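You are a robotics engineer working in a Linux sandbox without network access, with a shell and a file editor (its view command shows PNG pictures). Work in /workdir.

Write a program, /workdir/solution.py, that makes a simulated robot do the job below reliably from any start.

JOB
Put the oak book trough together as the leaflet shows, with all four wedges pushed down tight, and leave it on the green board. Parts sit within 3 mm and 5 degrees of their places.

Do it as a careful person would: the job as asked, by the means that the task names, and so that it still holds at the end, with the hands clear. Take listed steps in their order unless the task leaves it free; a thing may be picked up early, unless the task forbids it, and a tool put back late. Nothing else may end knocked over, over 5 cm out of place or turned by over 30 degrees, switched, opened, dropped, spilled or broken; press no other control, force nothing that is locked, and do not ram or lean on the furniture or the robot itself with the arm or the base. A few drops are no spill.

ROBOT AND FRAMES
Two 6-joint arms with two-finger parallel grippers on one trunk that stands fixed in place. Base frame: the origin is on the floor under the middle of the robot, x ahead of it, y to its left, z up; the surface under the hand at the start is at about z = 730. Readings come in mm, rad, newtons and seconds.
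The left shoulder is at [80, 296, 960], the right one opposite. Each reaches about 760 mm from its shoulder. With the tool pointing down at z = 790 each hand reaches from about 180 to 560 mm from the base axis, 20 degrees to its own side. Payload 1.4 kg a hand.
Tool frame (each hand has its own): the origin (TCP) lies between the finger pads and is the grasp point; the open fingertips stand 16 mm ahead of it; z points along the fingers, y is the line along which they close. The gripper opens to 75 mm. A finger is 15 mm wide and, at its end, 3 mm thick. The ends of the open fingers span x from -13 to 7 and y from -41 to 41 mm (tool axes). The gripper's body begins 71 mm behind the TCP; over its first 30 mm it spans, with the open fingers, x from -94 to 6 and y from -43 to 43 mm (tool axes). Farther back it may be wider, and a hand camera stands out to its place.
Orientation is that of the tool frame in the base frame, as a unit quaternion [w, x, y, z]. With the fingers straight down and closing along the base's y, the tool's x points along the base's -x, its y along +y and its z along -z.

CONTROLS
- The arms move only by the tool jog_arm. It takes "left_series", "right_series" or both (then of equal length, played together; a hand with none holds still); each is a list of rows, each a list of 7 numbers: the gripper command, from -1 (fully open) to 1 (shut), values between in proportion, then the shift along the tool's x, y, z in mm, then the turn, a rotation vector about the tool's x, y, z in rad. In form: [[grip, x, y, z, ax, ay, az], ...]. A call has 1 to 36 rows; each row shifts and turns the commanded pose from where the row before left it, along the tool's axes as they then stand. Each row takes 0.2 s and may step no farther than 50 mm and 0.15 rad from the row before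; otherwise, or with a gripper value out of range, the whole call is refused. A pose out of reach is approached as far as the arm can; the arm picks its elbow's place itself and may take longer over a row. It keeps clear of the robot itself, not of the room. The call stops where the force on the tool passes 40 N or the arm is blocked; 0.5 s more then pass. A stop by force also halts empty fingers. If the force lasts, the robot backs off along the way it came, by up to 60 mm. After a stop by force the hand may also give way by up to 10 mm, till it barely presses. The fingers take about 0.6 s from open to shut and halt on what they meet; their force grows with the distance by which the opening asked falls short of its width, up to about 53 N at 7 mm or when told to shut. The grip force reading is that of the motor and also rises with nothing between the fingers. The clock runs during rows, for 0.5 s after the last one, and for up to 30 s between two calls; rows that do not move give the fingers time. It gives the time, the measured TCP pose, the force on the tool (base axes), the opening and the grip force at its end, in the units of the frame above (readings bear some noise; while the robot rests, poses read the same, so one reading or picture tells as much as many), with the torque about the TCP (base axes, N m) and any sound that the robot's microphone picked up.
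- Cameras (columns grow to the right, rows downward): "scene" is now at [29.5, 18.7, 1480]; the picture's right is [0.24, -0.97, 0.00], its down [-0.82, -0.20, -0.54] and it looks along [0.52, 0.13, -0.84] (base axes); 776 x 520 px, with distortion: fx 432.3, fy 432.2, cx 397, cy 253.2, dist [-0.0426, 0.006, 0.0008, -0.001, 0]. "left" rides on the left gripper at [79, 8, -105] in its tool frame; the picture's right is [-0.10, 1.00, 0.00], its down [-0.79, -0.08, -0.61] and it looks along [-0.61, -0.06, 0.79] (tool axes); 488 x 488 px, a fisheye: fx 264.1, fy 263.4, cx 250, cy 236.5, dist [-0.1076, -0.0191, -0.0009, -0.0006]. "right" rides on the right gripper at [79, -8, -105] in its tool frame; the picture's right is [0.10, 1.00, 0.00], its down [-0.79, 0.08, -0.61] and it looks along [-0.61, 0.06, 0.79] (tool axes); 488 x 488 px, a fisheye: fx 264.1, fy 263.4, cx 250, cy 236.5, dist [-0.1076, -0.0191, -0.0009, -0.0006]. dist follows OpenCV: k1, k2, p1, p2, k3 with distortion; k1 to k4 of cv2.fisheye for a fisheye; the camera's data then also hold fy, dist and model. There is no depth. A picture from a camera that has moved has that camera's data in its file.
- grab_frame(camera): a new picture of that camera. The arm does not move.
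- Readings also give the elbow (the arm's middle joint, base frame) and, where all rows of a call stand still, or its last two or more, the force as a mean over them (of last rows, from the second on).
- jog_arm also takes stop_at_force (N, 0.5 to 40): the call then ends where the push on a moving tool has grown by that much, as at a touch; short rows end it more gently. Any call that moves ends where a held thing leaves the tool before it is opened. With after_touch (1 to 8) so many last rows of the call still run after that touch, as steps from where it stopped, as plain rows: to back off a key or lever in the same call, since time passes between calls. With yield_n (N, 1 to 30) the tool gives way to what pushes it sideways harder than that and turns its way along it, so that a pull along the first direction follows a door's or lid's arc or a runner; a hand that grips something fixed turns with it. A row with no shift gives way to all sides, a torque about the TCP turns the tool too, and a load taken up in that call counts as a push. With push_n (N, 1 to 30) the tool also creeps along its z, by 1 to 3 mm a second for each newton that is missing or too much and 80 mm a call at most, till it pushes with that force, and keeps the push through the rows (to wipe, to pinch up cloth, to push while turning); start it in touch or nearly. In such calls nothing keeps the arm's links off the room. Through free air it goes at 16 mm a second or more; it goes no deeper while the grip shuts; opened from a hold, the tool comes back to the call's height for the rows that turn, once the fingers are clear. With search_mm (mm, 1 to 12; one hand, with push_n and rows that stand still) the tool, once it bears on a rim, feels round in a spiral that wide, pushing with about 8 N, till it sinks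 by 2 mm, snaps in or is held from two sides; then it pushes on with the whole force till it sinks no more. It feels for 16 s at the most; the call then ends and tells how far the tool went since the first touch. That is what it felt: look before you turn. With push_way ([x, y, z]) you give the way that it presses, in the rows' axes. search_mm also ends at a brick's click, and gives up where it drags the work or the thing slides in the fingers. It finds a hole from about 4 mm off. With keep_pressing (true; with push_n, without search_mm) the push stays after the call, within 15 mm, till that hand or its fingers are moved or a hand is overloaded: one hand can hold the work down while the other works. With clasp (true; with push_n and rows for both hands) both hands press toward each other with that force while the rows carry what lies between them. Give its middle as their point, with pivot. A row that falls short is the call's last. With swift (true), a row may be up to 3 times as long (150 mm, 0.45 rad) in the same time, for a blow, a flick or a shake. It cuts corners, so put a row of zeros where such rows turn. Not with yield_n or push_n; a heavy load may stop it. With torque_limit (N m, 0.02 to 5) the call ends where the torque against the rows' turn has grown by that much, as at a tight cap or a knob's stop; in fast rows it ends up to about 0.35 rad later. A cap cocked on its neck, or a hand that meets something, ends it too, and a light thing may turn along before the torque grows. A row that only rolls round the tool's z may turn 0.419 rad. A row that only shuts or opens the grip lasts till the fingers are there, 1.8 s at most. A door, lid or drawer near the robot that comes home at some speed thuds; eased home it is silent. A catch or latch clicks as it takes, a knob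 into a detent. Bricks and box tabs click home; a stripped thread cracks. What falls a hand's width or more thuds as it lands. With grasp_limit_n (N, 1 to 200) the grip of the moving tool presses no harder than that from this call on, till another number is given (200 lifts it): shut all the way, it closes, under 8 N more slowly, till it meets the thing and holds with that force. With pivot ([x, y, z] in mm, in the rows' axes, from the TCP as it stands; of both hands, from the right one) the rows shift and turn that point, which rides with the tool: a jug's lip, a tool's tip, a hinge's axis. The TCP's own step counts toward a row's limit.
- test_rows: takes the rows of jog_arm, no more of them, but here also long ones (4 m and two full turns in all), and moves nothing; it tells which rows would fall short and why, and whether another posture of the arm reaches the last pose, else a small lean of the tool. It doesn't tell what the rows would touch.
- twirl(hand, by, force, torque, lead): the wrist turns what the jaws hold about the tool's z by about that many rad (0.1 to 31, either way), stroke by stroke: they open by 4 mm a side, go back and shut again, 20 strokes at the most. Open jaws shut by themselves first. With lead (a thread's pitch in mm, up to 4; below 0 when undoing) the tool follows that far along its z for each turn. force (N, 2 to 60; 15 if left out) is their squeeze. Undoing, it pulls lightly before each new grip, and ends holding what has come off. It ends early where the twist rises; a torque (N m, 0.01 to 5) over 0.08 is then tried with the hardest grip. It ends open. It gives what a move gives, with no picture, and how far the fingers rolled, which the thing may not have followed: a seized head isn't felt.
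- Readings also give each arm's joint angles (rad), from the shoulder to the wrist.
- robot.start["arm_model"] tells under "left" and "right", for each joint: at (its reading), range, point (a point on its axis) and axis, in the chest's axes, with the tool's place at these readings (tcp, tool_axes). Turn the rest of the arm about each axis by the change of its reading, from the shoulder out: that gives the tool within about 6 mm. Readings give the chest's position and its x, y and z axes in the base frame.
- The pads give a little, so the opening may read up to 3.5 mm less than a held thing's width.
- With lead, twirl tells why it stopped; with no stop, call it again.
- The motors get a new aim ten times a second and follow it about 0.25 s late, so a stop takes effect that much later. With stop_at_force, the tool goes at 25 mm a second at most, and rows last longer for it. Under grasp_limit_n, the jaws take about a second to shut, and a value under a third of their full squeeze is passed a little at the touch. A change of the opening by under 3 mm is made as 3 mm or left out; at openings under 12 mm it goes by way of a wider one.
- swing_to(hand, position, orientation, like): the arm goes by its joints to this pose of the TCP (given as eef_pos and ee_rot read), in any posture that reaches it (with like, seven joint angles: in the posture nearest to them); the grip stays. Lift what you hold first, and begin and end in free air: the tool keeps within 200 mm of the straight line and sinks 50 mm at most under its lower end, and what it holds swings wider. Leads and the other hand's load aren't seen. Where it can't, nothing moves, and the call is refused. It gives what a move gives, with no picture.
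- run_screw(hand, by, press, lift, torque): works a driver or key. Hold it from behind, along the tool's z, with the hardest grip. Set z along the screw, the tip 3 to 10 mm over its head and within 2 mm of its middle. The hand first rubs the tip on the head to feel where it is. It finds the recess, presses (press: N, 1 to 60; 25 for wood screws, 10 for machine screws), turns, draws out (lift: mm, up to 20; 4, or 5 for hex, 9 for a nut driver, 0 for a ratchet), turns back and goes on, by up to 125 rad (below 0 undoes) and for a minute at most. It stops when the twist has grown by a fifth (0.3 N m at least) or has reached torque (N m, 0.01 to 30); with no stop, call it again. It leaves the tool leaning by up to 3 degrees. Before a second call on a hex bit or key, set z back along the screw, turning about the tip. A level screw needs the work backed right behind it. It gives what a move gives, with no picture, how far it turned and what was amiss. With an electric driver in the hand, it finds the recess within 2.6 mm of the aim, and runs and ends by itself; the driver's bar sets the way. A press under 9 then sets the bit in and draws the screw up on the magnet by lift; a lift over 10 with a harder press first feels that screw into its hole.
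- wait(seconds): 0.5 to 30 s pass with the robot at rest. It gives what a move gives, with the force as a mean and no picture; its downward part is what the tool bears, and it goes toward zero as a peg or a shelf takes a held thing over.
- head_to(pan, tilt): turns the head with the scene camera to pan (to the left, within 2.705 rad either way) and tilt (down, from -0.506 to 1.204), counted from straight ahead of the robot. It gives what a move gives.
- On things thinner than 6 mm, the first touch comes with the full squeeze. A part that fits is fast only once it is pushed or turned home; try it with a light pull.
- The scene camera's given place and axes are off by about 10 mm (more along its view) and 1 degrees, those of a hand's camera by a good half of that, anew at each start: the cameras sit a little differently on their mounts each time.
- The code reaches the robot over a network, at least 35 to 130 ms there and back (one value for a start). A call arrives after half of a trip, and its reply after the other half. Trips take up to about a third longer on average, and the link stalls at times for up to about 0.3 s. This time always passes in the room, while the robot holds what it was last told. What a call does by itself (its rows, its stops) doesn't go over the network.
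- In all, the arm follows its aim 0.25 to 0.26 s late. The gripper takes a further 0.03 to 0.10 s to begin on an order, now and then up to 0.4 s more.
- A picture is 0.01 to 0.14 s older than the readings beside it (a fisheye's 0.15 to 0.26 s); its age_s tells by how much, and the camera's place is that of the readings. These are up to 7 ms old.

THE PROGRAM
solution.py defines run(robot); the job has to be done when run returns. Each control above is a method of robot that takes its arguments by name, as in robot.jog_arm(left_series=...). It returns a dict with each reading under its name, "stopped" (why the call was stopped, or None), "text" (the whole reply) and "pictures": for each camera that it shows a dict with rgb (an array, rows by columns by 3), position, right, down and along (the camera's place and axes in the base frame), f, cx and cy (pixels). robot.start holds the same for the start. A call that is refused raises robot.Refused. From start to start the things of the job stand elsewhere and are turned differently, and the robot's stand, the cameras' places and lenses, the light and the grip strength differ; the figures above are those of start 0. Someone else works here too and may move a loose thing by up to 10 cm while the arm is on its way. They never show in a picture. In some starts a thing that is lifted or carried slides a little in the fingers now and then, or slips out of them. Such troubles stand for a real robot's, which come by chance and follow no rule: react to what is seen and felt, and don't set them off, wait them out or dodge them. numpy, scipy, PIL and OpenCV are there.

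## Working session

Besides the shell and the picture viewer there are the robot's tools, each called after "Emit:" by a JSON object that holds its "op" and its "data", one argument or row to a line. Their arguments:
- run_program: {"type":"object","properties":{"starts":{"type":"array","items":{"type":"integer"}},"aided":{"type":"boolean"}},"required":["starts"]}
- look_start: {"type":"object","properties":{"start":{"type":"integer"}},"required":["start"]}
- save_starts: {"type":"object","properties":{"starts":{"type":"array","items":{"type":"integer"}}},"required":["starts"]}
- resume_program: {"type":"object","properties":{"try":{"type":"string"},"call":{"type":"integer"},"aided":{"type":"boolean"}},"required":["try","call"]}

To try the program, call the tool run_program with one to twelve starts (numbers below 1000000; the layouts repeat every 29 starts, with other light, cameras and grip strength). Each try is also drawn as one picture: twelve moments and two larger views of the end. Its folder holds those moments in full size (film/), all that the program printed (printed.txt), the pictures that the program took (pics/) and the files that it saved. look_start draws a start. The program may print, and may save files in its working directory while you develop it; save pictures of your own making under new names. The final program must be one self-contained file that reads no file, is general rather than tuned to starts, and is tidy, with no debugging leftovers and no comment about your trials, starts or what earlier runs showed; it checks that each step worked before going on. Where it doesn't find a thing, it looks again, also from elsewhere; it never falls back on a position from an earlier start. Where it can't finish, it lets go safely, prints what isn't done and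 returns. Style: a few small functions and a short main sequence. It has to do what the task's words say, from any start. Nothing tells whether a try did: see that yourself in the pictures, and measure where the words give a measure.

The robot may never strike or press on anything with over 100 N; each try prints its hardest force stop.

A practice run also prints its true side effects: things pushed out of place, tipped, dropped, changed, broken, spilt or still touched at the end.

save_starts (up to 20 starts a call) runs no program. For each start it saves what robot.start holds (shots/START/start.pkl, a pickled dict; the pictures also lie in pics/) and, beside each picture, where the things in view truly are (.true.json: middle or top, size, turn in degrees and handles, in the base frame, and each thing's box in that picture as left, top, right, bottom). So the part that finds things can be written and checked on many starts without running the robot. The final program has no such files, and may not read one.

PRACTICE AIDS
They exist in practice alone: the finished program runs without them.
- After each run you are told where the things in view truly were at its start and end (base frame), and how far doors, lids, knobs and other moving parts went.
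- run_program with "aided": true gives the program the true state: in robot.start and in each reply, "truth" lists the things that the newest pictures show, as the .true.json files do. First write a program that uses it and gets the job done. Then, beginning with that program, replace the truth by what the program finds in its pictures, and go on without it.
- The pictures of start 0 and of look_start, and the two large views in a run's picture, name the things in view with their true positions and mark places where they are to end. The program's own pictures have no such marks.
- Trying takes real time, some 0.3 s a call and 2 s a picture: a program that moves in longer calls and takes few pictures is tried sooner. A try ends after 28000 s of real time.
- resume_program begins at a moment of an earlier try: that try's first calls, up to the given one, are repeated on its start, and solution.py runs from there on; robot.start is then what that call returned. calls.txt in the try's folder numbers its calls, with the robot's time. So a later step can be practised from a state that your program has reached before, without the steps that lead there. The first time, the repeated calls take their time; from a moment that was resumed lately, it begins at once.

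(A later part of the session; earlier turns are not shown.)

```bash
cd /workdir; cat src/f_find.py src/g_move.py
```

```text
# ---------------------------------------------------------------- finding things with no first guess

LIES = {
    "shelf": [shift(z=9), shift(z=29) @ spin(Y, 90)],
    "rail": [shift(z=22), shift(z=9) @ spin(Y, 90)],
    "end": [np.eye(4), pose((0, 65, 9), X * np.pi / 2), pose((0, -65, 9), -X * np.pi / 2)],
    "block": [np.eye(4)],
    "wedge": [pose((-32, 0, 3.8), Y * np.pi / 2), *(shift(0, 32 * s, 4.8) @ spin(X, 86.8 * s) for s in (1, -1))],
}


def flat(T):
    """The pose on the board under pose T, with the same heading."""
    return shift(*T[:2, 3], BOARD_Z) @ spin(Z, heading(T))


def plane_map(view, colour, centre, blockers):
    """How well each spot on the board's plane, 2 mm apart, shows a material; what is known to hide it counts as not."""
    corner = np.array([centre[0] - 400, centre[1] - 700, BOARD_Z])
    spots = corner + 2.0 * np.stack([*np.mgrid[:400, :700], np.zeros((400, 700))], -1)
    pixels, inside = view.project(spots)
    like = (likeness(view.sample(pixels), colour) * inside).astype(np.float32)
    eye = view.camera.at
    for thing in blockers:
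        for corners in thing.shape.pieces:
            points = apply(thing.T, corners)
            if points[:, 2].max() < eye[2] - 10:
                shadow = eye + (points - eye) * ((eye[2] - BOARD_Z) / (eye[2] - points[:, 2:]))
                cv2.fillConvexPoly(like, cv2.convexHull(((shadow - corner)[:, 1::-1] / 2).round().astype(np.int32)), 0)
    return cv2.GaussianBlur(like, (0, 0), 0.8), corner


def guesses(view, part, lie, like, corner, region):
    """The likeliest poses of a part that lies in the given way, by its outline in a plane map."""
    shape, eye = part.shape, view.camera.at
    some, middle = slice(None, None, max(1, len(shape.points) // 110)), apply(lie, shape.corners.mean(0))

    def at(points, values=like):
        shadow = eye[:2] + (points[..., :2] - eye[:2]) * ((eye[2] - BOARD_Z) / (eye[2] - points[..., 2:]))
        cells = ((shadow - corner[:2]) / 2 + 0.5).astype(int)
        return values[cells[..., 0].clip(0, like.shape[0] - 1), cells[..., 1].clip(0, like.shape[1] - 1)]
    places = region + [0, 0, middle[2]]
    places = places[(at(places) > 0.5) & (at(places, cv2.blur(like, (61, 61))) < 0.85)]
    results, widest = [], 180 if part.name in ("end", "wedge") else 90
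    for yaw in np.arange(-widest, widest, 600 / np.ptp(shape.corners, axis=0).max()):
        T = spin(Z, yaw) @ pose(-middle) @ lie
        likely = places[at(places[:, None] + 0.8 * apply(T, shape.corners[::2])).mean(1) > 0.6]
        points, a, b = apply(T, shape.points[some]), shape.side_a[some] @ T[:3, :3].T, shape.side_b[some] @ T[:3, :3].T
        outline = ((eye - likely) @ a.T > 0) != ((eye - likely) @ b.T > 0)
        edge = likely[:, None] + points
        score = ((at(edge - 2.5 * (a + b)) - at(edge + 3.5 * (a + b))) * outline).sum(1) / outline.sum(1)
        results += [(score[k], pose(likely[k]) @ T) for k in np.argsort(-score)[:20]]
    best = []
    for _, T in sorted(results, key=lambda r: -r[0])[:200]:
        if len(best) < 4 and all(np.abs(apply(T, shape.corners) - apply(B, shape.corners)).max() > 15 for B in best):
            best.append(T)
    return best


def search(bench, view, part):
    """Looks for a part where it was, in the wedges' seats, and all over the board and round it. Gives whether it was found."""
    known = [p for p in bench.parts if p.found > 0.6 and p not in part.family()] + bench.blockers()
    before = part.T

    def seeds():
        yield before
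        if part in bench.wedges:
            places = [host.T @ seat @ shift(z=up) for host, seat in bench.seats(part) for up in (0, 15)]
            yield from (T for T in places if all(norm(w.at - T[:3, 3]) > 19 for w in bench.wedges if w in known))
        like, corner = plane_map(view, part.shape.colour, bench.board.at, known)
        x, y = (260, 480) if part in bench.wedges else (168, 400)
        region = apply(bench.board.T, box(np.arange(-x, x + 1, 4), np.arange(-y, y + 1, 4), [0]))
        for lie in [inv(flat(before)) @ before] * (part in bench.bars and bool(part.children)) + LIES[part.name]:
            yield from guesses(view, part, lie, like, corner, region)
    part.rest()
    part.found = best_fit([view], [part], part, seeds(), 3, known + part.family()[1:], [(6, 4, 3, 2, 2)], enough=0.9)
    if part.found < 0.7:
        part.place(before)
        part.found = 0
    return part.found > 0


def rejoin(bench):
    """Works out from where the parts are which of them are joined."""
    bench.joints = {}
    for part in bench.parts:
        for host, seat in bench.seats(part):
            point, _, low, high = PLAY[part.name]
            off = misfit(part, host.T @ seat, point)
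            if np.abs(off - off.clip(low, high)).max() < 5:
                bench.joints[part] = host, seat
    bench.tight = [w for w in bench.tight if bench.host(w) in bench.bars]
    bench.relink()


def find_board(bench, view):
    like, corner = plane_map(view, "green", (480, 0), [])
    results = []
    for yaw in range(-30, 31, 2):
        stencil = np.zeros((360, 480), np.float32)
        for grow, value in ((25, -1), (0, 1)):
            corners = apply(spin(Z, yaw), box((-165 - grow, 165 + grow), (-380 - grow, 380 + grow), [0]))
            cv2.fillConvexPoly(stencil, cv2.convexHull((corners[:, 1::-1] / 2 + (240, 180)).astype(np.int32)), value)
        score = cv2.filter2D(like, -1, stencil, borderType=cv2.BORDER_CONSTANT) / (stencil > 0).sum()
        cell = np.unravel_index(score.argmax(), score.shape)
        results.append((score.max(), pose(corner + 2 * np.r_[cell, 0]) @ spin(Z, yaw)))
    score, T = max(results, key=lambda r: r[0])
    bench.board.place(T)
    bench.board.rest()
    freedom = {bench.board: bench.board.freedom(20), bench.head: bench.head.freedom(20)}
    return score > 0.4 and fit([view], [bench.board], freedom, bench.blockers(), (16,) + FINE) > 0.5


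def locate_hand(bench, hand):
    """Finds how the camera sits on the gripper from the fingers in its picture, then the hand's true pose from the board and the parts."""
    view = bench.view(hand.camera)
    seeds = [hand.T @ pose(off) @ inv(hand.T) @ hand.camera.T for off in (0 * X, 7 * X, -7 * X, 7 * Z, -7 * Z, 6 * Y, -6 * Y)]
    if best_fit([view], list(hand.fingers.values()), hand.camera, seeds, 1, [hand.palm], enough=0.92) < 0.6:
        return False
    seeds = [moved(hand.T, np.r_[0, 0, 0, 0.07 * axis]) for axis in (0 * Y, Y, -Y, X, -X, Z, -Z)]
    if best_fit([view], [bench.board] + bench.parts, hand, seeds, 2.5, bench.blockers()) < 0.6:
        return False
    hand.learn(True)
    return True


# ---------------------------------------------------------------- moving about

# Room that is left to the leaflet behind the board and to other things beside it, in the board's axes.
SURROUNDS = Shape([box((190, 600), (-900, 900), (0, 280)), box((100, 600), (-900, -515), (0, 220))], pitch=50)
# The robot's trunk and shoulders, which it will not take its hands near.
TRUNK = Shape([box((-200, 172), (-412, 412), (600, 868))] + [box((-20, 140), (y - 70, y + 70), (600, 985)) for y in (300, -300)], pitch=50)
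DETOURS = sorted(box((0, -50, -120), (0, 45, 110), (0, 30, 70, 120, 190)), key=norm)


def clearance(bench, hand, T, opening=None, skip=(), alone=False):
    """The smallest gap (mm) between anything else and the hand with what it carries, at tool pose T."""
    centres, radii = hand.balls(T, hand.opening if opening is None else opening)
    as_read = links(hand.side, joints_for(hand.side, inv(hand.base) @ T)[0] - hand.offsets)[-1]
    gaps = [(TRUNK.distance(apply(as_read @ inv(T), centres)) - radii).min() - 3]
    parts = [p for p in bench.parts if p not in skip]
    carried = [p for p in parts if p in hand.family()]
    for part in carried:
        points = apply(T @ inv(hand.T) @ part.T, part.shape.points[::7])
        centres, radii = np.vstack([centres, points]), np.r_[radii, np.zeros(len(points))]
    gaps += [(centres[:, 2] - np.where(radii > 0, radii, -12)).min() - BOARD_Z, (SURROUNDS.distance(apply(inv(bench.board.T), centres)) - radii).min()]
    gaps += [(p.shape.distance(apply(inv(p.T), centres)) - radii).min() for p in parts if p not in carried]
    if not alone:
        other = bench.other(hand)
        theirs, their_radii = other.balls(other.T, other.opening)
        gaps.append((cdist(centres, theirs) - radii[:, None] - their_radii).min() - 5)
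    return min(gaps)


def ease(bench, hand, poses, opening=None, skip=()):
    """Ratings of the hand's reach and room at these poses: 1 or more is ample, below 0 it cannot be there."""
    yield from (hand.joints(T)[1] / 0.25 for T in poses)
    yield from (clearance(bench, hand, T, opening, skip, True) / 10 for T in poses)


def choose(options, ratings):
    """The first of the options whose ratings are all ample, else the one whose worst is best; and that rating."""
    best = None, -np.inf
    for option in options:
        worst = 1
        for rating in ratings(option):
            worst = min(worst, rating)
            if worst < best[1] + 0.05:
                break
        else:
            best = option, worst
            if worst > 0.95:
                break
    return best


def detours(hand, T):
    """Joint angles at pose T and round it: nearer to the robot, out to the hand's own side and higher up."""
    around = [hand.joints(pose(offset * (1, hand.sign, 1)) @ T)[0] for offset in DETOURS]
    return around[:1] + [q.clip(LOW + (0.1, 0.1, 0.62, 0.1, 0.1, 0.1), HIGH - 0.1) for q in around[1:]]


def leg(hand, start, end):
    """Joint angles from one posture to another, a row's step apart."""
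    change = gap(hand.pose_at(start), hand.pose_at(end))
    count = int(max(norm(change[:3]) / 25, norm(change[3:]) / 0.11, np.abs(end - start).max() / 0.1) + 0.99)
    return list(np.linspace(start, end, count + 1)[1:])


def travel(bench, hand, goal):
    """Takes the hand to a pose by the shortest way that is free."""
    if hand.joints(goal)[1] < 0:
        raise Trouble(f"the {hand.name} cannot reach its place")
    ends = [(P[:3, 3], clearance(bench, hand, P)) for P in (hand.T, goal)]
    least = min(5, *(room for _, room in ends)) - 3
    stops = detours(hand, hand.T) + detours(hand, goal)
    places, last = np.array([hand.pose_at(q)[:3, 3] for q in stops]), len(DETOURS)

    def rate(i, j):
        path = [stops[i]] + leg(hand, stops[i], stops[j])
        halves = [q for a, b in zip(path, path[1:]) for q in ((a + b) / 2, b)]
        for P in map(hand.pose_at, halves[2::5] + halves):
            wanted = min(20, *(room + 0.3 * norm(P[:3, 3] - at) - 2 for at, room in ends))
            yield (clearance(bench, hand, P) - least) / (wanted - least)
    worst = functools.cache(lambda i, j: min(rate(i, j), default=1))
    routes = sorted(([0, i, last + j, last] for i in range(last) for j in range(last)), key=lambda r: norm(np.diff(places[r], axis=0), axis=1).sum())
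    route, rating = choose(routes, lambda r: itertools.chain([worst(*r[:2]), worst(*r[2:])], rate(*r[1:3])))
    if rating < 0:
        raise Trouble(f"the {hand.name} has no free way")
    hand.follow([q for i, j in zip(route, route[1:]) for q in leg(hand, stops[i], stops[j])] or [hand.q])


def make_way(bench, hand, goal):
    """Moves the hand aside where the other hand, with its load, would come too near it at that goal."""
    other = bench.other(hand)
    now = other.T

    def ratings(q):
        for T in (goal, now):
            other.place(T)
            room = clearance(bench, hand, hand.pose_at(q))
            other.place(now)
            yield room / 20
    if min(ratings(hand.q)) < 1:
        travel(bench, hand, hand.pose_at(choose(detours(hand, hand.T), ratings)[0]))


def park(bench, hand):
    travel(bench, hand, shift(290, 440 * hand.sign, 1000) @ tool(-45 * hand.sign, 25))


def viewpoints(bench):
    """Pictures of the board: from the head, then from each empty hand held over it."""
    yield bench.view(bench.head.camera)
    for y, hand in itertools.product((200, 0), bench.hands):
        if not hand.load:
            places = [bench.board.T @ shift(x, hand.sign * (y - nearer), 190) @ tool(0, -10) for nearer in (0, 70, -70, -140, 140) for x in (0, -60, -120)]
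            place, rating = choose(places, lambda T: ease(bench, hand, [T]))
            if rating > 0.3:
                travel(bench, hand, place)
                bench.look(hand)
                yield bench.views[0]
                park(bench, hand)


def find_again(bench, lost):
    """Finds the lost parts, and any others that are not where they were thought to be."""
    for view in viewpoints(bench):
        bench.relink()
        loose = sorted((p for p in bench.parts if p.lineage()[-1] in bench.parts), key=lambda p: len(p.lineage()))
        fit([view], loose, {p: p.freedom(2) for p in loose}, bench.blockers() + [p for p in bench.parts if p not in loose], FINE[2:])
        doubted = [p for p in loose if p in lost or (p.found < 0.75 and p.in_view > 25 and not view.fisheye)]
        for part in doubted:
            part.found = 0
        lost = [p for p in doubted if not search(bench, view, p)]
        if not lost:
            return rejoin(bench)
    raise Trouble(f"the {lost[0].name} was not found", lost[0])


def survey(bench):
    """Finds the board, the parts and the hands."""
    for hand in bench.hands:
        hand.glide(shift(z=1000 - hand.at[2]) @ hand.T, 25)
        bench.board.place(shift(450, 50, BOARD_Z))
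        park(bench, hand)
    for pan, tilt in ((None, None), (0, 1.0), (0.4, 1.0), (-0.4, 1.0)):
        if tilt:
            bench.robot.head_to(pan=pan, tilt=tilt)
            bench.head.place(camera_pose(bench.robot.grab_frame(camera="scene")["pictures"]["scene"]))
        view = bench.view(bench.head.camera)
        if find_board(bench, view):
            break
    else:
        raise Trouble("the green board was not found")
    lost = [p for p in (*bench.bars, *bench.ends, bench.block) if not search(bench, view, p)]
    things = [bench.board] + bench.parts
    fit([view], things, {t: t.freedom(2) for t in things} | {bench.head: bench.head.freedom(20)}, bench.blockers(), FINE[2:])
    for hand in bench.hands:
        for yaw in (45, 25, 60):
            if locate_hand(bench, hand):
                break
            travel(bench, hand, shift(310, 380 * hand.sign, 980) @ tool(-yaw * hand.sign, 10))
        else:
            raise Trouble(f"the {hand.name}'s camera does not make out the board")
    if lost:
        find_again(bench, lost)
    bench.ends.sort(key=lambda end: -end.at[1])
```

```bash
cd /workdir; cat src/h_grip.py src/i_join.py
```

```text
# ---------------------------------------------------------------- taking, carrying and letting go

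# Each part's width between fingers that close along its x, y or z, and the room left on either side as they come and go.
WIDTHS = {"shelf": (58, 0, 18), "rail": (18, 0, 44), "end": (0, 18, 0), "block": (0, 44, 0), "wedge": (7.6, 12.3, 0)}
ROOM = {"shelf": 8.5, "rail": 11, "end": 14, "block": 12, "wedge": 7}


def width_at(part, grasp):
    return WIDTHS[part.name][np.abs(grasp[:3, 1]).argmax()]


def opening_for(part, grasp):
    return width_at(part, grasp) + 2 * ROOM[part.name]


def grasps(hand, part):
    """Tool poses, in the part's axes, in which the hand can hold it as it lies."""
    up = part.T[2, :3]
    if part.name == "end":
        return [shift(-18, 0, 98) @ tool(0, pitch) for pitch in (35, 20, 50)] * bool(up[2] > 0.7)
    if part.name == "block":
        return [shift(-55, 0, 24) @ tool(0, pitch) for pitch in (30, 15, 45)]
    if part.name == "wedge":
        across = np.cross(up, Z) / norm(np.cross(up, Z))
        lying = pose((0, 0, 22), np.column_stack([np.cross(across, up), across, up]))
        return [lying @ shift(z=12.5) @ tool(yaw, pitch) for pitch in (0, 20, -20) for yaw in (0, 180)]
    return [spin(Y, 0 if up[2] > 0.7 else -90) @ shift(0, hand.sign * y, 9) @ tool(-90 * hand.sign, pitch) for y in (25, 50) for pitch in (28, 40, 15)]


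def best_grasp(bench, hand, part, T):
    """The easiest grasp on the part, were it at pose T, and its rating."""
    def ratings(grasp):
        return ease(bench, hand, [T @ grasp @ shift(z=-back) for back in (0, 30, 65)], opening_for(part, grasp), part.family())
    return choose(grasps(hand, part), ratings)


def off_by(hand, T):
    miss = gap(hand.T, T)
    return norm(np.r_[miss[:3], 50 * miss[3:]])


def gauge(bench, wedge):
    """How far a wedge stands above its seat in the last picture. Mainly its ends show that, so several depths are tried."""
    up = bench.short_of_home(wedge)[2]
    seeds = [wedge.T @ shift(z=height - up) for height in (up, 0, 3, 6, 10, 15, 21, 28)]
    others = [p for p in bench.parts if p is not wedge] + bench.blockers()
    wedge.found = best_fit(bench.views, [wedge], wedge, seeds, 2, others, [FINE[2:]], enough=0.97)
    return bench.short_of_home(wedge)[2]


def come_near(bench, hand, part, grasp):
    """Brings the open hand in front of its grasp on a part, and makes sure of the part from there."""
    for _ in range(3):
        travel(bench, hand, part.T @ grasp @ shift(z=-65))
        hand.set_opening(opening_for(part, grasp))
        bench.look(hand)
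        if part in bench.wedges and bench.host(part) in bench.bars:
            gauge(bench, part)
        elif part.found < 0.75 and not part.parent:
            search(bench, bench.views[0], part)
        if part.found > 0.5 and off_by(hand, part.T @ grasp @ shift(z=-65)) < 22:
            return
    raise Trouble(f"the {part.name} is not where it was", part)


def take(bench, hand, part, grasp):
    """Closes the hand on a part; `grasp` is the tool's pose in the part's axes."""
    come_near(bench, hand, part, grasp)
    within = 1 if part.name == "wedge" else 1.6
    for back in (25, 0, 0, 0):
        goal, seen_at = part.T @ grasp @ shift(z=-back), part.at
        if off_by(hand, goal) < 1.5 * within:
            break
        if off_by(hand, goal) > 12:
            hand.glide(goal @ shift(z=-3))
        hand.settle(goal, 3 if back else within)
        bench.look(hand)
        if norm(part.at - seen_at) > 12 or (part.found < 0.5 and (back or part not in bench.wedges)):
            raise Trouble(f"the {part.name} has moved", part)
    hand.set_opening(0)
    hand.width = width_at(part, grasp)
    if abs(hand.opening + 1 - hand.width) > 3:
        raise Trouble(f"the {hand.name} missed the {part.name}", part)
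    hand.load, hand.standing, part.handled = part, True, True
    bench.relink()


def carry_to(hand, T):
    """The tool pose that brings the hand's load to pose T."""
    return T @ inv(hand.load.T) @ hand.T


def check_hold(hand):
    part = hand.load
    if hand.opening < hand.width - 4.5 or part.found < 0.4:
        raise Trouble(f"the {hand.name} has lost the {part.name}", part)


def lift(bench, hand, mm):
    hand.standing = False
    hand.glide(shift(z=mm) @ hand.T, 8)
    bench.look(hand)
    check_hold(hand)


def release(bench, hand):
    """Opens the hand and draws it back."""
    part, hand.load = hand.load, None
    hand.follow([hand.q])
    hand.set_opening(hand.width + 2 * ROOM[part.name])
    bench.relink()
    hand.glide(hand.T @ shift(z=-45))
    bench.look(hand)


def corners_of(bench, part, T):
    """The corners of a part and of what hangs on it, were it at pose T."""
    return np.vstack([apply(T @ inv(part.T) @ p.T, p.shape.corners) for p in part.family() if p in bench.parts])


def resting(bench, part, T):
    """Pose T, tipped about its x axis till a bar that sticks out of it touches the board too."""
    if bench.shelf not in part.family()[1:] or bench.ends[1] in part.family():
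        return T
    edge = T @ shift(y=-END_HALF)
    _, y, z = apply(inv(edge), corners_of(bench, part, T)).T
    return edge @ pose(turn=X * np.min(z[y < -100] / -y[y < -100])) @ inv(edge) @ T


def on_board(bench, points):
    return (np.abs(apply(inv(bench.board.T), points)[:, :2]) < (162, 375)).all()


def spots(bench, part, yaws):
    """Places on the board for a part: where it is, then the others from the nearest on."""
    places = [bench.board.T @ shift(x, y) @ spin(Z, yaw) for x in range(-90, 91, 15) for y in range(-340, 261, 20) for yaw in yaws]
    places.sort(key=lambda T: norm(T[:2, 3] - part.at[:2]) + 3 * abs(heading(inv(flat(part.T)) @ T)))
    return [T for T in [flat(part.T)] + places if on_board(bench, corners_of(bench, part, T))]


def stand(bench, hand, T):
    """Sets the load on the board at pose T and keeps hold of it."""
    if not hand.standing or norm(hand.load.at - T[:3, 3]) > 5:
        if hand.standing:
            lift(bench, hand, 8)
        travel(bench, hand, shift(z=7) @ carry_to(hand, T))
        bench.look(hand)
        check_hold(hand)
        hand.glide(shift(z=1) @ carry_to(hand, T), 3)
        hand.standing = True
    hand.glide(carry_to(hand, T), 3)
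    bench.look(hand)


def put_down(bench, hand, T):
    stand(bench, hand, T)
    if bench.shelf in hand.load.family()[1:]:
        stand(bench, hand, resting(bench, hand.load, flat(hand.load.T)))
    release(bench, hand)


def fetch(bench, hand, part):
    """Takes a part; the other hand first brings it nearer where this one cannot reach it."""
    if hand.load is part:
        return
    helper, lie = bench.other(hand), inv(flat(part.T)) @ part.T
    if best_grasp(bench, hand, part, part.T)[1] < 0.4 < best_grasp(bench, helper, part, part.T)[1]:
        if helper.load:
            set_aside(bench, helper)
        take(bench, helper, part, best_grasp(bench, helper, part, part.T)[0])

        def ratings(T):
            yield from ease(bench, helper, [carry_to(helper, T)], helper.opening + 17)
            yield 1.3 * best_grasp(bench, hand, part, T)[1]
        yaws = range(0, 360, 45) if part in bench.wedges else (0, -12, -24)
        put_down(bench, helper, choose([T @ lie for T in spots(bench, part, yaws)], ratings)[0])
        park(bench, helper)
    grasp, rating = best_grasp(bench, hand, part, part.T)
    if rating < -0.3:
        raise Trouble(f"the {hand.name} cannot get at the {part.name}")
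    take(bench, hand, part, grasp)


def set_aside(bench, hand):
    """Puts the hand's load down on the nearest free place."""
    part = hand.load
    if not hand.standing:
        lie = min(LIES[part.name], key=lambda L: (L @ inv(part.T) @ hand.T)[2, 2])
        places = [resting(bench, part, T @ lie) for T in spots(bench, part, range(0, 360, 45) if part in bench.wedges else (0, -20, 20))]
        stand(bench, hand, choose(places, lambda T: ease(bench, hand, [carry_to(hand, T), carry_to(hand, T) @ shift(z=-45)], hand.opening + 20))[0])
    if bench.shelf in part.family()[1:]:
        stand(bench, hand, resting(bench, part, flat(part.T)))
    release(bench, hand)


# ---------------------------------------------------------------- tenons into mortises

# How far off a nose may be before it is led in (mm, degrees).
TENON_AIM, WEDGE_AIM = (0.9, 3.5, 0.9, 2, 1.3, 2), (0.6, 1.2, 3, 3, 2.5, 2.5)


def feed(bench, hand, target, nose, axis, within, eyes):
    """Leads the nose of the hand's load into its hole. `target(depth)` is the load's pose that many mm in, along its axis."""
    part = hand.load

    def aim(T, tries):
        hand.settle(carry_to(hand, T), 0.8 * within[0], apply(part.T, nose), part.T[:3, :3] @ axis, 50 if part.name == "end" else 22, tries)

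    def miss_at(depth, aside):
        bench.look(*eyes)
        check_hold(hand)
        miss = misfit(part, target(depth) @ aside, nose)
        if norm(miss[:3]) > 40:
            raise Trouble(f"the hole for the {part.name} is not where it was")
        return miss
    for aside in (shift(x=k * within[0]) for k in (0, 0, 2, -2, 4, -4)):
        for _ in range(5):
            miss = miss_at(-2.5, aside)
            if (np.abs(miss) < within).all():
                break
            if norm(miss[:3]) > 8:
                hand.glide(carry_to(hand, target(-7)), 4)
            aim(target(-2.5) @ aside, 6)
        lead = hand.lead.copy()
        for depth, tries in ((-0.5, 3), (3, 2), (7, 2), (10, 2)):
            aim(target(depth) @ aside, tries)
        hand.lead = lead
        hand.glide(carry_to(hand, target(10) @ aside), 2)
        miss = miss_at(0, np.eye(4))[:3]
        if miss @ axis > 3.5 and norm(np.cross(miss, axis)) < 5:
            return
        hand.glide(carry_to(hand, target(-7)), 3)
    hand.glide(carry_to(hand, target(-25)), 5)
    raise Trouble(f"the {part.name} does not enter")


def tipped(T, degrees):
    """An end at pose T, tipped about the outer edge of its feet."""
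    return T @ shift(y=END_HALF) @ spin(X, degrees) @ shift(y=-END_HALF)


def bring_together(bench, part):
    """With the part in the right hand and the left end in the left, takes both to where they can be joined and wedged."""
    (left, right), end = bench.hands, bench.ends[0]
    work = [p for p in bench.parts if p in end.family()]

    def held(T):
        return tipped(T, -3.5) if part.name == "end" else resting(bench, end, T)

    def approach(T):
        way = [(0, 0), (0, 18 + ENTRY), (0, 40 + ENTRY)] + [(50, 40 + ENTRY), (100, 40 + ENTRY)] * (part.name == "rail")
        return [carry_to(right, held(T) @ seat_of(part.name) @ shift(-x, -y)) for x, y in way]

    def ratings(T):
        yield 1 if on_board(bench, apply(T @ seat_of(part.name), part.shape.corners)) else -1
        if part.name == "end":
            for hand, kind in itertools.product(bench.hands, MORTISE):
                yield from ease(bench, hand, wedge_poses(T @ seat_of(kind), kind, hand.sign), 22, work + [part])
        else:
            yield from (max(r, 0.6) for r in ease(bench, left, wedge_poses(T @ spin(X, 6) @ seat_of(part.name), part.name, 1), 22, work + [part]))
        yield from ease(bench, right, approach(T), skip=work)
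        yield from ease(bench, left, [carry_to(left, held(T))], skip=[part])
    site, rating = choose(spots(bench, end, (0, -10, 10, -20)), ratings)
    if rating < 0:
        raise Trouble(f"there is no room to put the {part.name} on")
    make_way(bench, right, carry_to(left, held(site)))
    stand(bench, left, held(site))
    travel(bench, right, approach(flat(end.T))[1])


def start_bar(bench, bar):
    """Starts the shelf's or the rail's tenon in the left end."""
    right, eyes = bench.right, (*bench.hands, bench.head)

    def target(depth):
        return bench.ends[0].T @ seat_of(bar.name) @ shift(y=depth - ENTRY)
    bench.look(*eyes)
    right.glide(carry_to(right, target(-10)))
    feed(bench, right, target, (0, TIP, 0), Y, TENON_AIM, eyes)


def level(bench):
    """The left hand tips the left end till the bars' free tips stand a little higher than in the finished trough."""
    left, end = bench.left, bench.ends[0]
    for _ in range(5):
        bench.look(*bench.hands, bench.head)
        low = min(apply(bar.T, (0, -TIP, 0))[2] - BOARD_Z - MORTISE[bar.name][1] for bar in bench.bars)
        if 3 < low < 16:
            return
        tilt = np.degrees(end.T[2, 1] + (low - 9) / 283)
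        left.settle(carry_to(left, tipped(flat(end.T), tilt)), 2.5, end.at, turn=283, tries=4)


def start_end(bench, end):
    """Starts the right end on both tenons: held aslant, it takes up the one that hangs lower first."""
    right, host = bench.right, bench.ends[0]

    def slanted(bar, depth, alone):
        (x, z), other = MORTISE[bar.name], bench.bars[bar is bench.shelf]
        way = seat_of(other.name)[:3, 3] - seat_of(bar.name)[:3, 3]
        lead = -10 if alone else np.clip(8 - depth, 0, 13)
        mouth = pose(apply(bar.T, (0, depth - TIP, 0)), host.T[:3, :3])
        return mouth @ pose(turn=np.cross(way, Y) * lead / (way @ way)) @ shift(-x, -END_HALF, -z)
    level(bench)
    for _ in range(5):
        out = [bar for bar in bench.bars if sunk(bar, end, -1) < 3]
        if not out:
            return
        bar = min(out, key=lambda b: misfit(b, host.T @ seat_of(b.name), (0, -TIP, 0))[2])
        target = functools.partial(slanted, bar, alone=len(out) == 2)
        if len(out) == 2:
            right.glide(carry_to(right, target(-9)), 6)
        feed(bench, right, target, (MORTISE[bar.name][0], END_HALF, MORTISE[bar.name][1]), Y, TENON_AIM, (*bench.hands, bench.head))
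    raise Trouble("the right end does not take up both tenons")


def shortfall(bench, part):
    """How far a bar or the right end is from its shoulders."""
    if part in bench.bars:
        return ENTRY - sunk(part, bench.ends[0], 1)
    return ENTRY - min(sunk(bar, part, -1) for bar in bench.bars)


def join(bench, part):
    """Puts the shelf, the rail or the right end onto what the left hand holds by the left end."""
    (left, right), end = bench.hands, bench.ends[0]
    fetch(bench, right, part)
    if part not in bench.joints and right.standing:
        lift(bench, right, 8 if part.name == "end" else 25)
    fetch(bench, left, end)
    pushes = [3, 7, 11, 15]
    if part not in bench.joints:
        bring_together(bench, part)
        (start_bar if part in bench.bars else start_end)(bench, part)
        bench.joints[part] = bench.seats(part)[0]
        pushes.insert(0, -24)
    for beyond in pushes:
        right.glide(carry_to(right, end.T @ seat_of(part.name) @ shift(y=beyond)), 5)
        bench.look(left, right)
        check_hold(right)
        if shortfall(bench, part) < 0.8:
            break
    if part in bench.bars:
        return release(bench, right)
    bench.tight.clear()
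    left.glide(carry_to(left, flat(end.T)), 3)
    right.glide(carry_to(right, flat(part.T) @ shift(y=3, z=-2)), 3)
    release(bench, right)
    release(bench, left)
```

```bash
cd /workdir; cat src/j_wedge.py src/z_main.py; cat dev/hooks.py dev/build.py
```

```text
# ---------------------------------------------------------------- wedges

LOW_GRASP = shift(0, -7, 42.5) @ tool(-90, -45)
HEAD_GRASP = {side: shift(0, 11 * side, 66) @ tool(-90 * side, 45) for side in (1, -1)}


def wedge_poses(T, kind, side):
    """The tool poses that it takes to wedge a bar that lies at pose T."""
    tight = T @ slot_of(kind, side) @ HEAD_GRASP[side]
    return [T @ slot_of(kind, side, -20) @ shift(y=25 * side) @ HEAD_GRASP[side], tight, tight @ shift(z=-65)]


def move_block(bench, T):
    fetch(bench, bench.right, bench.block)
    put_down(bench, bench.right, T)


def draw_wedge(bench):
    """The right hand draws the nearest wedge from the block; it first turns the block its way where it has to."""
    right, block = bench.right, bench.block
    wedges = sorted((w for w in bench.wedges if bench.host(w) is block), key=lambda w: w.at[0])
    holds = [LOW_GRASP if side > 0 else HEAD_GRASP[side] for side in (1, -1) for bar in bench.bars if not bench.wedge_in(bar, side)]

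    def ratings(T):
        for wedge, grasp in zip(wedges, holds):
            P = T @ inv(block.T) @ wedge.T @ grasp
            yield from ease(bench, right, [P, P @ shift(z=-65), shift(z=40) @ P], 22, block.family())
    if min(ratings(block.T)) < 0.5:
        fetch(bench, right, block)
        if bench.block_home is None:
            bench.block_home = flat(block.T)
        place, _ = choose(spots(bench, block, (-8, -16, -24, -35, 0)),
                          lambda T: itertools.chain(ratings(T), ease(bench, right, [carry_to(right, T) @ shift(z=-back) for back in (0, 33)], 68)))
        move_block(bench, place)
    take(bench, right, wedges[0], holds[0])
    del bench.joints[wedges[0]]
    lift(bench, right, 40)


def lay_by(bench, bar):
    """The left hand lays the work down where it can get at the bar's left slot."""
    left, end = bench.left, bench.ends[0]

    def ratings(T):
        return ease(bench, left, wedge_poses(T @ inv(end.T) @ bar.T, bar.name, 1), 22, end.lineage()[-1].family())
    if left.load is end or min(ratings(end.T)) < 0.2:
        fetch(bench, left, end)
        place, _ = choose(spots(bench, end, (0, 10, 20)), lambda T: itertools.chain(
            (1.5 * r for r in ratings(resting(bench, end, T))), ease(bench, left, [carry_to(left, resting(bench, end, T))])))
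        put_down(bench, left, place)


def hand_over(bench, giver, taker):
    """The taker gets the wedge by its head, from whichever side the giver leaves free."""
    wedge, grasp = giver.load, HEAD_GRASP[taker.sign]
    holds = [spin(Z, turn) @ inv(wedge.T) @ giver.T for turn in (0, 180)]
    places = [(bench.board.T @ shift(x, y, z) @ spin(Z, yaw), hold) for yaw in (0, 20, -20, 50, -50, 90, -90) for z in (70, 110, 160)
              for hold in holds if hold[:3, 2] @ grasp[:3, 2] < 0.4
              for x in (-40, 0, -80, 40, -130) for y in (-100, -60, -140, -20, -180, 20, 60, -220)]

    def ratings(option):
        T, hold = option
        yield from ease(bench, giver, [T @ hold, T @ hold @ shift(z=-45)])
        yield from ease(bench, taker, [T @ grasp, T @ grasp @ shift(z=-65)], 22, [wedge])
    (place, hold), _ = choose(places, ratings)
    wedge.place(giver.T @ inv(hold))
    make_way(bench, taker, place @ hold)
    travel(bench, giver, place @ hold)
    bench.look(giver)
    check_hold(giver)
    take(bench, taker, wedge, grasp)
    taker.standing = False
    release(bench, giver)


def supply_wedge(bench, hand, bar):
    """Gets a wedge into the hand, held by its head: one that is already loose, else one from the block."""
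    giver = bench.other(hand)
    if hand.load in bench.wedges and off_by(hand, hand.load.T @ HEAD_GRASP[hand.sign]) > 15:
        set_aside(bench, hand)
    loose = [w for w in bench.wedges if w not in bench.joints]
    if not loose:
        draw_wedge(bench)
    elif not any(h.load in loose for h in bench.hands):
        fetch(bench, giver, loose[0])
        lift(bench, giver, 40)
    if hand.load not in bench.wedges:
        if hand is bench.left:
            lay_by(bench, bar)
        hand_over(bench, giver, hand)


def start_wedge(bench, hand, bar):
    """Starts the wedge that the hand holds into the bar's slot on its side."""
    side = hand.sign

    def target(depth):
        return bar.T @ slot_of(bar.name, side, depth, ENTRY - sunk(bar, bench.ends[side < 0], side))
    make_way(bench, bench.other(hand), carry_to(hand, target(-20)))
    travel(bench, hand, carry_to(hand, target(-20) @ shift(y=25 * side)))
    bench.look(hand)
    hand.glide(carry_to(hand, target(-10) @ shift(y=4 * side)), 6)
    feed(bench, hand, target, (0, 0, 0), -Z, WEDGE_AIM, [hand])
    bench.joints[hand.load] = bar, slot_of(bar.name, side)
    hand.glide(carry_to(hand, target(27)), 3)
    bench.look(hand)


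def drive(bench, hand, bar):
    """Pushes the held wedge down its slot, leaning a little toward the trough so as not to tip it."""
    wedge = hand.load
    for newtons in (7, 13, 18):
        hand.glide(carry_to(hand, bar.T @ slot_of(bar.name, hand.sign)), 3)
        hand.push(apply(wedge.T, (0, 0, 58)), newtons * flat(bar.T)[:3, :3] @ (0, -0.14 * hand.sign, -1))
        bench.look(hand)
        check_hold(hand)
        if newtons > 10 and bench.short_of_home(wedge)[2] < 0.7:
            break


def fasten(bench, hand, bar):
    """Wedges the bar tight on the hand's side."""
    wedge = bench.wedge_in(bar, hand.sign)
    if wedge:
        if hand.load:
            set_aside(bench, hand)
        take(bench, hand, wedge, HEAD_GRASP[hand.sign])
    else:
        supply_wedge(bench, hand, bar)
        wedge = hand.load
        start_wedge(bench, hand, bar)
    drive(bench, hand, bar)
    release(bench, hand)
    if gauge(bench, wedge) < 2:
        bench.tight.append(wedge)


# ---------------------------------------------------------------- the job


def open_steps(bench):
    """What is still to do, in the leaflet's order: words, function and arguments."""
    (left, right), (shelf, rail), right_end = bench.hands, bench.bars, bench.ends[1]
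    order = [(shelf, None), (shelf, left), (rail, None), (rail, left), (right_end, None), (shelf, right), (rail, right)]
    if right_end in bench.joints:  # the left wedges work loose while the bars hang on them, so they get a second push
        order.sort(key=lambda step: step[1] is left)
    for part, hand in order:
        if hand and bench.wedge_in(part, hand.sign) not in bench.tight:
            yield f"wedging the {part.name} on the {hand.side}", fasten, hand, part
        elif not hand and (part not in bench.joints or shortfall(bench, part) > 3.5):
            yield f"putting the {part.name} on", join, part
    home = bench.block_home
    if home is not None and (norm(bench.block.at - home[:3, 3]) > 25 or abs(heading(inv(home) @ bench.block.T)) > 18):
        yield "putting the wedge block back", move_block, home


def get_clear(bench, hand, keep):
    """Takes a hand away from the work. It keeps what it holds only if told to, and only in free air."""
    if hand.load and hand.opening < hand.width - 4.5:
        hand.load = None
        bench.relink()
    if hand.load in bench.joints:
        release(bench, hand)
    elif hand.load and (hand.standing or not keep):
        set_aside(bench, hand)
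    elif not hand.load and clearance(bench, hand, hand.T) < 25:
        hand.set_opening(hand.opening + 14)
        hand.glide(hand.T @ shift(z=-40))
    park(bench, hand)


def recover(bench, lost, afresh):
    """Clears the view and finds again what is not where it was thought to be."""
    for hand in sorted(bench.hands, key=lambda h: bool(h.load)):
        get_clear(bench, hand, not afresh and hand.load not in lost)
    find_again(bench, lost)


def assemble(bench):
    """Does the open steps one after the other, and takes stock after any trouble."""
    tries, lost, troubled = collections.Counter(), [], False
    while steps := list(open_steps(bench)):
        words, step, *arguments = steps[0]
        tries[words] += 1
        if tries[words] > 6:
            raise Trouble(f"{words} fails again and again")
        try:
            if troubled:
                recover(bench, lost, tries[words] > 3)
                lost, troubled = [], False
                tries[words] -= 1
            else:
                step(bench, *arguments)
        except Trouble as trouble:
            print(f"While {words}: {trouble}")
            lost, troubled = lost + [trouble.part] * bool(trouble.part), True


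def run(robot):
    bench = Bench(robot)
    try:
        survey(bench)
        assemble(bench)
    except (Trouble, robot.Refused) as trouble:
        print("Stopped:", trouble)
    for hand in (bench.right, bench.left):
        try:
            get_clear(bench, hand, keep=False)
        except (Trouble, robot.Refused):
            hand.set_opening(75)
    print("Not done: " + "; ".join(words) if (words := [s[0] for s in open_steps(bench)]) else "The trough is together and wedged.")


# ======== DEV HOOKS
import sys, pickle, time as _time, base64 as _b64
_count=[0]; CAP=[1150,4]
class _Cap(Exception): pass
_look=Bench.look; _view=Bench.view; _views=[]
def _v(self,camera):
    r=self.robot.grab_frame(camera=camera.name); v=View(r["pictures"][camera.name],camera); _views.append(v)
    tr=r.get('truth') or []
    for t in (tr['things'] if isinstance(tr,dict) else tr):
        k=t['name']; c=np.array(t.get('centre',t.get('top')),float); old=_TR.setdefault(k,[])
        if not any(norm(c-o)<0.6 for o in old[-12:]):
            old.append(c); print(_count[0],_now(self),k,c,t.get('size'),t.get('yaw'),file=_TL,flush=True)
    if camera.name=='scene' and sys._getframe(1).f_code.co_name not in('look','<listcomp>'): pickle.dump((encode(self,([],{})),[('scene',{**v.lens,'rgb':cv2.imencode('.png',v.lens['rgb'])[1]})]),open('s%03d.pkl'%_count[0],'wb'))
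    return v
_TR={}; _TL=open('truth.txt','w')
Bench.view=_v
_LOG=open('log.txt','w')
def log(*a): print(*a,file=_LOG,flush=True)
def _dump(self,tag=''):
    for v in _views:
        im=overlay(v,[self.board]+self.parts,self.blockers(),2)
        if v.fisheye: im=im[::-1,::-1]
        cv2.imwrite('v%03d_%s.jpg'%(_count[0],v.camera.name),im[:,:,::-1],[1,85])
    _views.clear(); _count[0]+=1
def _now(b): return max(h.reply['time_s'] for h in b.hands)
def _l(self,*hands,**k):
    if _now(self)>CAP[0]: log('CAP'); raise _Cap()
    b={h:h.T for h in (*self.hands,self.head)}; state=encode(self,(hands,k)); t=_time.process_time(); s=_look(self,*hands,**k)
    pickle.dump((state,[(v.camera.name,{**v.lens,'rgb':cv2.imencode('.png',v.lens['rgb'])[1]}) for v in _views]),open('k%03d.pkl'%_count[0],'wb'))
    log('  look',_count[0],'t=%.0f'%_now(self),'(%.1fs)'%(_time.process_time()-t),'%.2f'%s,*[h.name[0]+str((gap(b[h],h.T)*[1,1,1,57,57,57]).round(1)) for h in hands],' '.join('%s%.2f/%d'%(p.name[0],p.found,p.in_view) for p in self.parts if p.in_view>10))
    _dump(self); return s
Bench.look=_l
def checkpoint(bench,name):
    bench.robot.wait(seconds=0.51)
    pickle.dump(encode(bench),open('cp_%s.pkl'%name,'wb'))
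    log('checkpoint',name,'t=',_now(bench))
def restore(robot,blob):
    return decode(pickle.loads(_b64.b64decode(blob)),robot)[0]
_upd=Hand.update; _JL=open('joints.txt','w')
def _u(self,reply):
    _upd(self,reply); s=self.side
    print(s,reply['time_s'],*joints_for(s,self.aim)[0].round(5),*self.q.round(5),*reply[s+'_ft_force'],*reply[s+'_torque'],self.opening,reply[s+'_finger_force'],file=_JL,flush=True)
    if 'text' in reply and any(w in reply['text'] for w in ('sound','click','thud','heard')): log('  SOUND',reply['time_s'],[l for l in reply['text'].split('\n') if any(w in l for w in ('sound','click','thud','heard'))])
Hand.update=_u
def _wrap(name):
    f=globals()[name]
    def g(*a,**k):
        log(name,*[x.name if isinstance(x,Thing) else x for x in a if isinstance(x,(Thing,int,float,str))]); return f(*a,**k)
    globals()[name]=g
for _n in ('take','lift','release','put_down','join','hand_over','lay_by','set_wedge','recover','park','fasten','draw_wedge','drive','start_wedge','level','start_end','set_aside','find_again','search','supply_wedge','move_block','bring_together','feed'):
    if _n in globals(): _wrap(_n)
_choose=choose
def choose(o,r):
    t=_time.process_time(); x=_choose(o,r)
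    if sys._getframe(2).f_code.co_name=='ratings' or (sys._getframe(1).f_code.co_name=='travel' and x[1]>0.9): return x
    log('  choose',sys._getframe(1).f_code.co_name,show(x[0]) if isinstance(x[0],np.ndarray) and x[0].shape==(4,4) else '','%.2f (%.1fs)'%(x[1],_time.process_time()-t)); return x
_misfit=misfit
def misfit(*a):
    m=_misfit(*a)
    if sys._getframe(1).f_code.co_name=='miss_at' or sys._getframe(2).f_code.co_name in('drive',): log('    misfit',m)
    return m
def _state(b):
    o=[]
    for bar in b.bars:
        if bar in b.joints:
            o.append('%s L%.1f %s'%(bar.name[0],ENTRY-sunk(bar,b.ends[0],1),misfit(bar,b.ends[0].T@seat_of(bar.name),(0,-TIP,0))[[0,2]].round(1)))
            if b.ends[1] in b.joints or b.right.load is b.ends[1]: o.append('R%.1f'%(ENTRY-sunk(bar,b.ends[1],-1)))
    o+=['w%s%+d %.1f'%(bar.name[0],s,b.short_of_home(w)[2]) for bar in b.bars for s in(1,-1) if (w:=b.wedge_in(bar,s))]
    return 'tilt %.1f '%np.degrees(b.ends[0].T[2,1])+' '.join(o)
_l0=Bench.look
def _l2(self,*e):
    s=_l0(self,*e)
    if self.shelf in self.joints and sys._getframe(1).f_code.co_name in('join','drive','release','level','start_wedge','come_near','miss_at'): log('      ',_state(self))
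    return s
Bench.look=_l2
_gauge=gauge
def gauge(b,w):
    g=_gauge(b,w); log('    gauge %.1f'%g,'%.2f/%d'%(w.found,w.in_view),b.short_of_home(w)); return g
_search=search
def search(b,v,p):
    r=_search(b,v,p); log('    found',r,'%.2f'%p.found,show(p.T)); return r
_print=print; _tr=[0]
def print(*a,**k):
    _print(*a,**k)
    if not k:
        log('PRINT',*a)
        if str(a[0]).startswith('While'):
            _tr[0]+=1
            if _tr[0]>CAP[1]: raise _Cap()
def _cp(name):
    f=globals()[name]
    def g(b,*a):
        f(b,*a); _cp.n+=1; checkpoint(b,str(_cp.n))
    globals()[name]=g
_cp.n=0; _cp('join'); _cp('fasten')
_run=run
def run(robot):
    try: _run(robot)
    except _Cap: _print('cap')
import sys,glob,base64
# build.py [test.py [checkpoint.pkl]] ; no args: the clean final program
src=''.join(open(f).read() for f in sorted(glob.glob('/workdir/src/[a-z]_*.py')))
if len(sys.argv)>1:
    src+='\n'+open('/workdir/dev/dbg.py').read()+open('/workdir/dev/hooks.py').read()
    if len(sys.argv)>2: src+='\nBLOB=%r\n'%base64.b64encode(open(sys.argv[2],'rb').read())
    src+=open(sys.argv[1]).read()
open('/workdir/solution.py','w').write(src); compile(src,'solution.py','exec')
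```

```bash
cd /workdir; ls; ls dev; ls -d runs/* 2>/dev/null | tail -15; cat /tmp/cl.sh; cat dev/werr.py; cat dev/nose.py; cat dev/lib.py dev/res.py; nproc
```

```text
dev
pics
runs
shots
solution.py
src
start0
base0.py
base1.py
boards.pkl
build.py
calib.py
cam.py
dbg.py
dry.py
dryall.sh
exp_base.py
feeds.py
hooks.py
jl.py
kin.py
lib.py
mont.py
nose.py
res.py
werr.py
runs/029_start49
runs/029_start50
runs/029_start51
runs/030_start40
runs/030_start41
runs/030_start42
runs/030_start43
runs/030_start44
runs/030_start45
runs/030_start46
runs/030_start47
runs/030_start48
runs/030_start49
runs/030_start50
runs/030_start51
#!/bin/bash
# cl.sh rundir from_look to_look : compact log
grep -v "choose" $1/log.txt | awk -v a=$2 -v b=$3 '/^  look/{n=$2; if(n>=a&&n<=b){s=""; for(i=5;i<=NF;i++) if($i ~ /^[srebw][01]\.[0-9]+\//||i==5) s=s" "$i; printf "\n%s %s%s",$2,$3,(v?s:"")}; next} n<a||n>b{next} /^       tilt/{gsub(/ +/," "); printf "%s",$0; next} /misfit/{gsub(/ +/," "); sub(/misfit/,"m"); printf "%s",$0; next} {gsub(/ +/," "); printf " <%s>",substr($0,1,110)}' v=$4; echo
# werr.py rundir n0 n1 : estimate minus truth (base axes), re-running each look
exec(open('/workdir/dev/lib.py').read())
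import re
NAMES={'trough shelf':'shelf','trough rail':'rail','trough end':'end','dark wedge':'wedge','wedge block':'block'}
CEN={'shelf':(0,0,0),'rail':(0,0,0),'end':(0,0,67.5),'wedge':(0,0,32),'block':(0,0,15)}
def truth(d):
    out=[]
    for l in open(d+'/truth.txt'):
        m=re.match(r'(\d+) (\S+) (.*?) \[(.*?)\] \[.*?\] (\S+)',l)
        if m and m[3] in NAMES: out.append((int(m[1]),NAMES[m[3]],np.array(m[4].split(),float),float(m[5])))
    return out
def true_of(tr,n,p):
    c=apply(p.T,CEN[p.name]); o=[(k,x,y) for k,nm,x,y in tr if k<=n and nm==p.name and norm(x-c)<(19 if p.name=='wedge' else 40)]
    if not o: return None,None,c
    k=o[-1][0]; o=min((q for q in o if q[0]==k),key=lambda q:norm(q[1]-c)); return o[0],o[1],c
if __name__=='__main__':
    d=sys.argv[1]; tr=truth(d)
    for n in range(int(sys.argv[2]),int(sys.argv[3])+1):
        try: b,hands,k=load_look('%s/k%03d.pkl'%(d,n))
        except FileNotFoundError: continue
        b.look(*hands); s='%d %s'%(n,''.join(h.name[0] for h in hands))
        ws=[w for w in b.wedges if b.host(w) is not b.block]
        for p in [b.shelf,b.ends[0]]+ws:
            k,x,c=true_of(tr,n,p)
            if x is not None: s+=' %s%s%s'%(p.name[0],'*' if k==n else ' ',(c-x).round(1))
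        for h in b.hands:
            if h.load in b.wedges: s+=' | %s hold %s'%(h.side[0],show(inv(h.load.T)@h.T@inv(pose(turn=(HEAD_GRASP[h.sign] if h is b.left or len(b.joints)>6 else LOW_GRASP)[:3,:3]))).round(1))
        print(s)
# nose.py rundir look t1 : path of the load's nose by the joint readings after that look, in the load's axes
exec(open('/workdir/dev/lib.py').read())
d,n,t1=sys.argv[1],int(sys.argv[2]),float(sys.argv[3]); side=sys.argv[4] if len(sys.argv)>4 else 'right'
b,hands,k=load_look('%s/k%03d.pkl'%(d,n)); b.look(*hands); h=getattr(b,side); p=h.load
nose={'wedge':(0,0,0),'end':(45,9,105)}.get(p.name,(0,TIP,0)); P0=p.T@pose(nose); rel=inv(h.T)@P0; t0=h.reply['time_s']; q0=h.q
for l in open(d+'/joints.txt'):
    w=l.split()
    if w[0]==side and t0<=float(w[1])<=t1:
        v=np.array(w[2:],float); a,q=v[:6],v[6:12]
        print(w[1][:6],'nose',show(inv(P0)@h.pose_at(q)@rel).round(1),'dq',((q-q0)*1e3).round(0),'aim-q',((a-q)*1e3).round(0),'F',v[12:15].round(1)); q0=q
import glob, pickle, sys, json, time
sys.path.insert(0,'/workdir/dev')
from mont import mont
for _f in sorted(glob.glob('/workdir/src/[a-y]_*.py'))+['/workdir/dev/dbg.py','/workdir/dev/calib.py']:
    exec(compile(open(_f).read(),_f,'exec'))
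def truth_things(tr):
    out=[]
    for t in tr:
        k={'green board':'board','trough shelf':'shelf','trough rail':'rail','trough end':'end','dark wedge':'wedge','wedge block':'block'}.get(t['name'])
        if k:
            c=np.array(t.get('centre',t.get('top')),float); c[2]={'board':740,'shelf':749,'rail':762,'end':740,'wedge':745,'block':740}[k]
            out.append(Thing(k,pose(c,[0,0,np.radians(t['yaw']+90)]),SHAPES[k]))
    return out
class FakeRobot:
    def __init__(s,pics): s.pics={n:{**p,'rgb':cv2.imdecode(p['rgb'],1)} for n,p in pics}
    def grab_frame(s,camera): return {'pictures':s.pics}
def load_look(path):
    state,pics=pickle.load(open(path,'rb')); r=FakeRobot(pics)
    b,(hands,k)=decode(state,r); return b,hands,k
def draw(b,hands,out='/tmp/a.png',scale=2,crop=None):
    ims=[overlay(b.view(getattr(h,'camera',h)),[b.board]+b.parts,b.blockers(),scale)[::-1,::-1] for h in hands]
    if crop: ims=[im[crop[1]*scale:crop[3]*scale,crop[0]*scale:crop[2]*scale] for im in ims]
    mont([np.ascontiguousarray(i) for i in ims],out,2)
import sys,pickle,subprocess
# res.py RUN LOOKNO|cpname test.py : builds a solution that resumes; prints the call number
run,what,test=sys.argv[1:4]; import glob,re
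d=glob.glob('/workdir/runs/%03d_*'%int(run))[0]
log=open(d+'/log.txt').read()
if what.isdigit():
    state=pickle.load(open(d+'/k%03d.pkl'%int(what),'rb'))[0]
else: state=pickle.load(open(d+'/cp_%s.pkl'%what,'rb'))
pickle.dump(state,open('/tmp/state.pkl','wb'))
t=max(o['reply']['time_s'] for n,o in state[0] if n=='Hand')
calls=[l.split() for l in open(d+'/calls.txt')]
c=[x for x in calls if abs(float(x[1])-t)<0.051 and x[3]!='grab_frame']
subprocess.run(['python3','/workdir/dev/build.py',test,'/tmp/state.pkl'])
print(d.split('/')[-1],'call',c)
2
```

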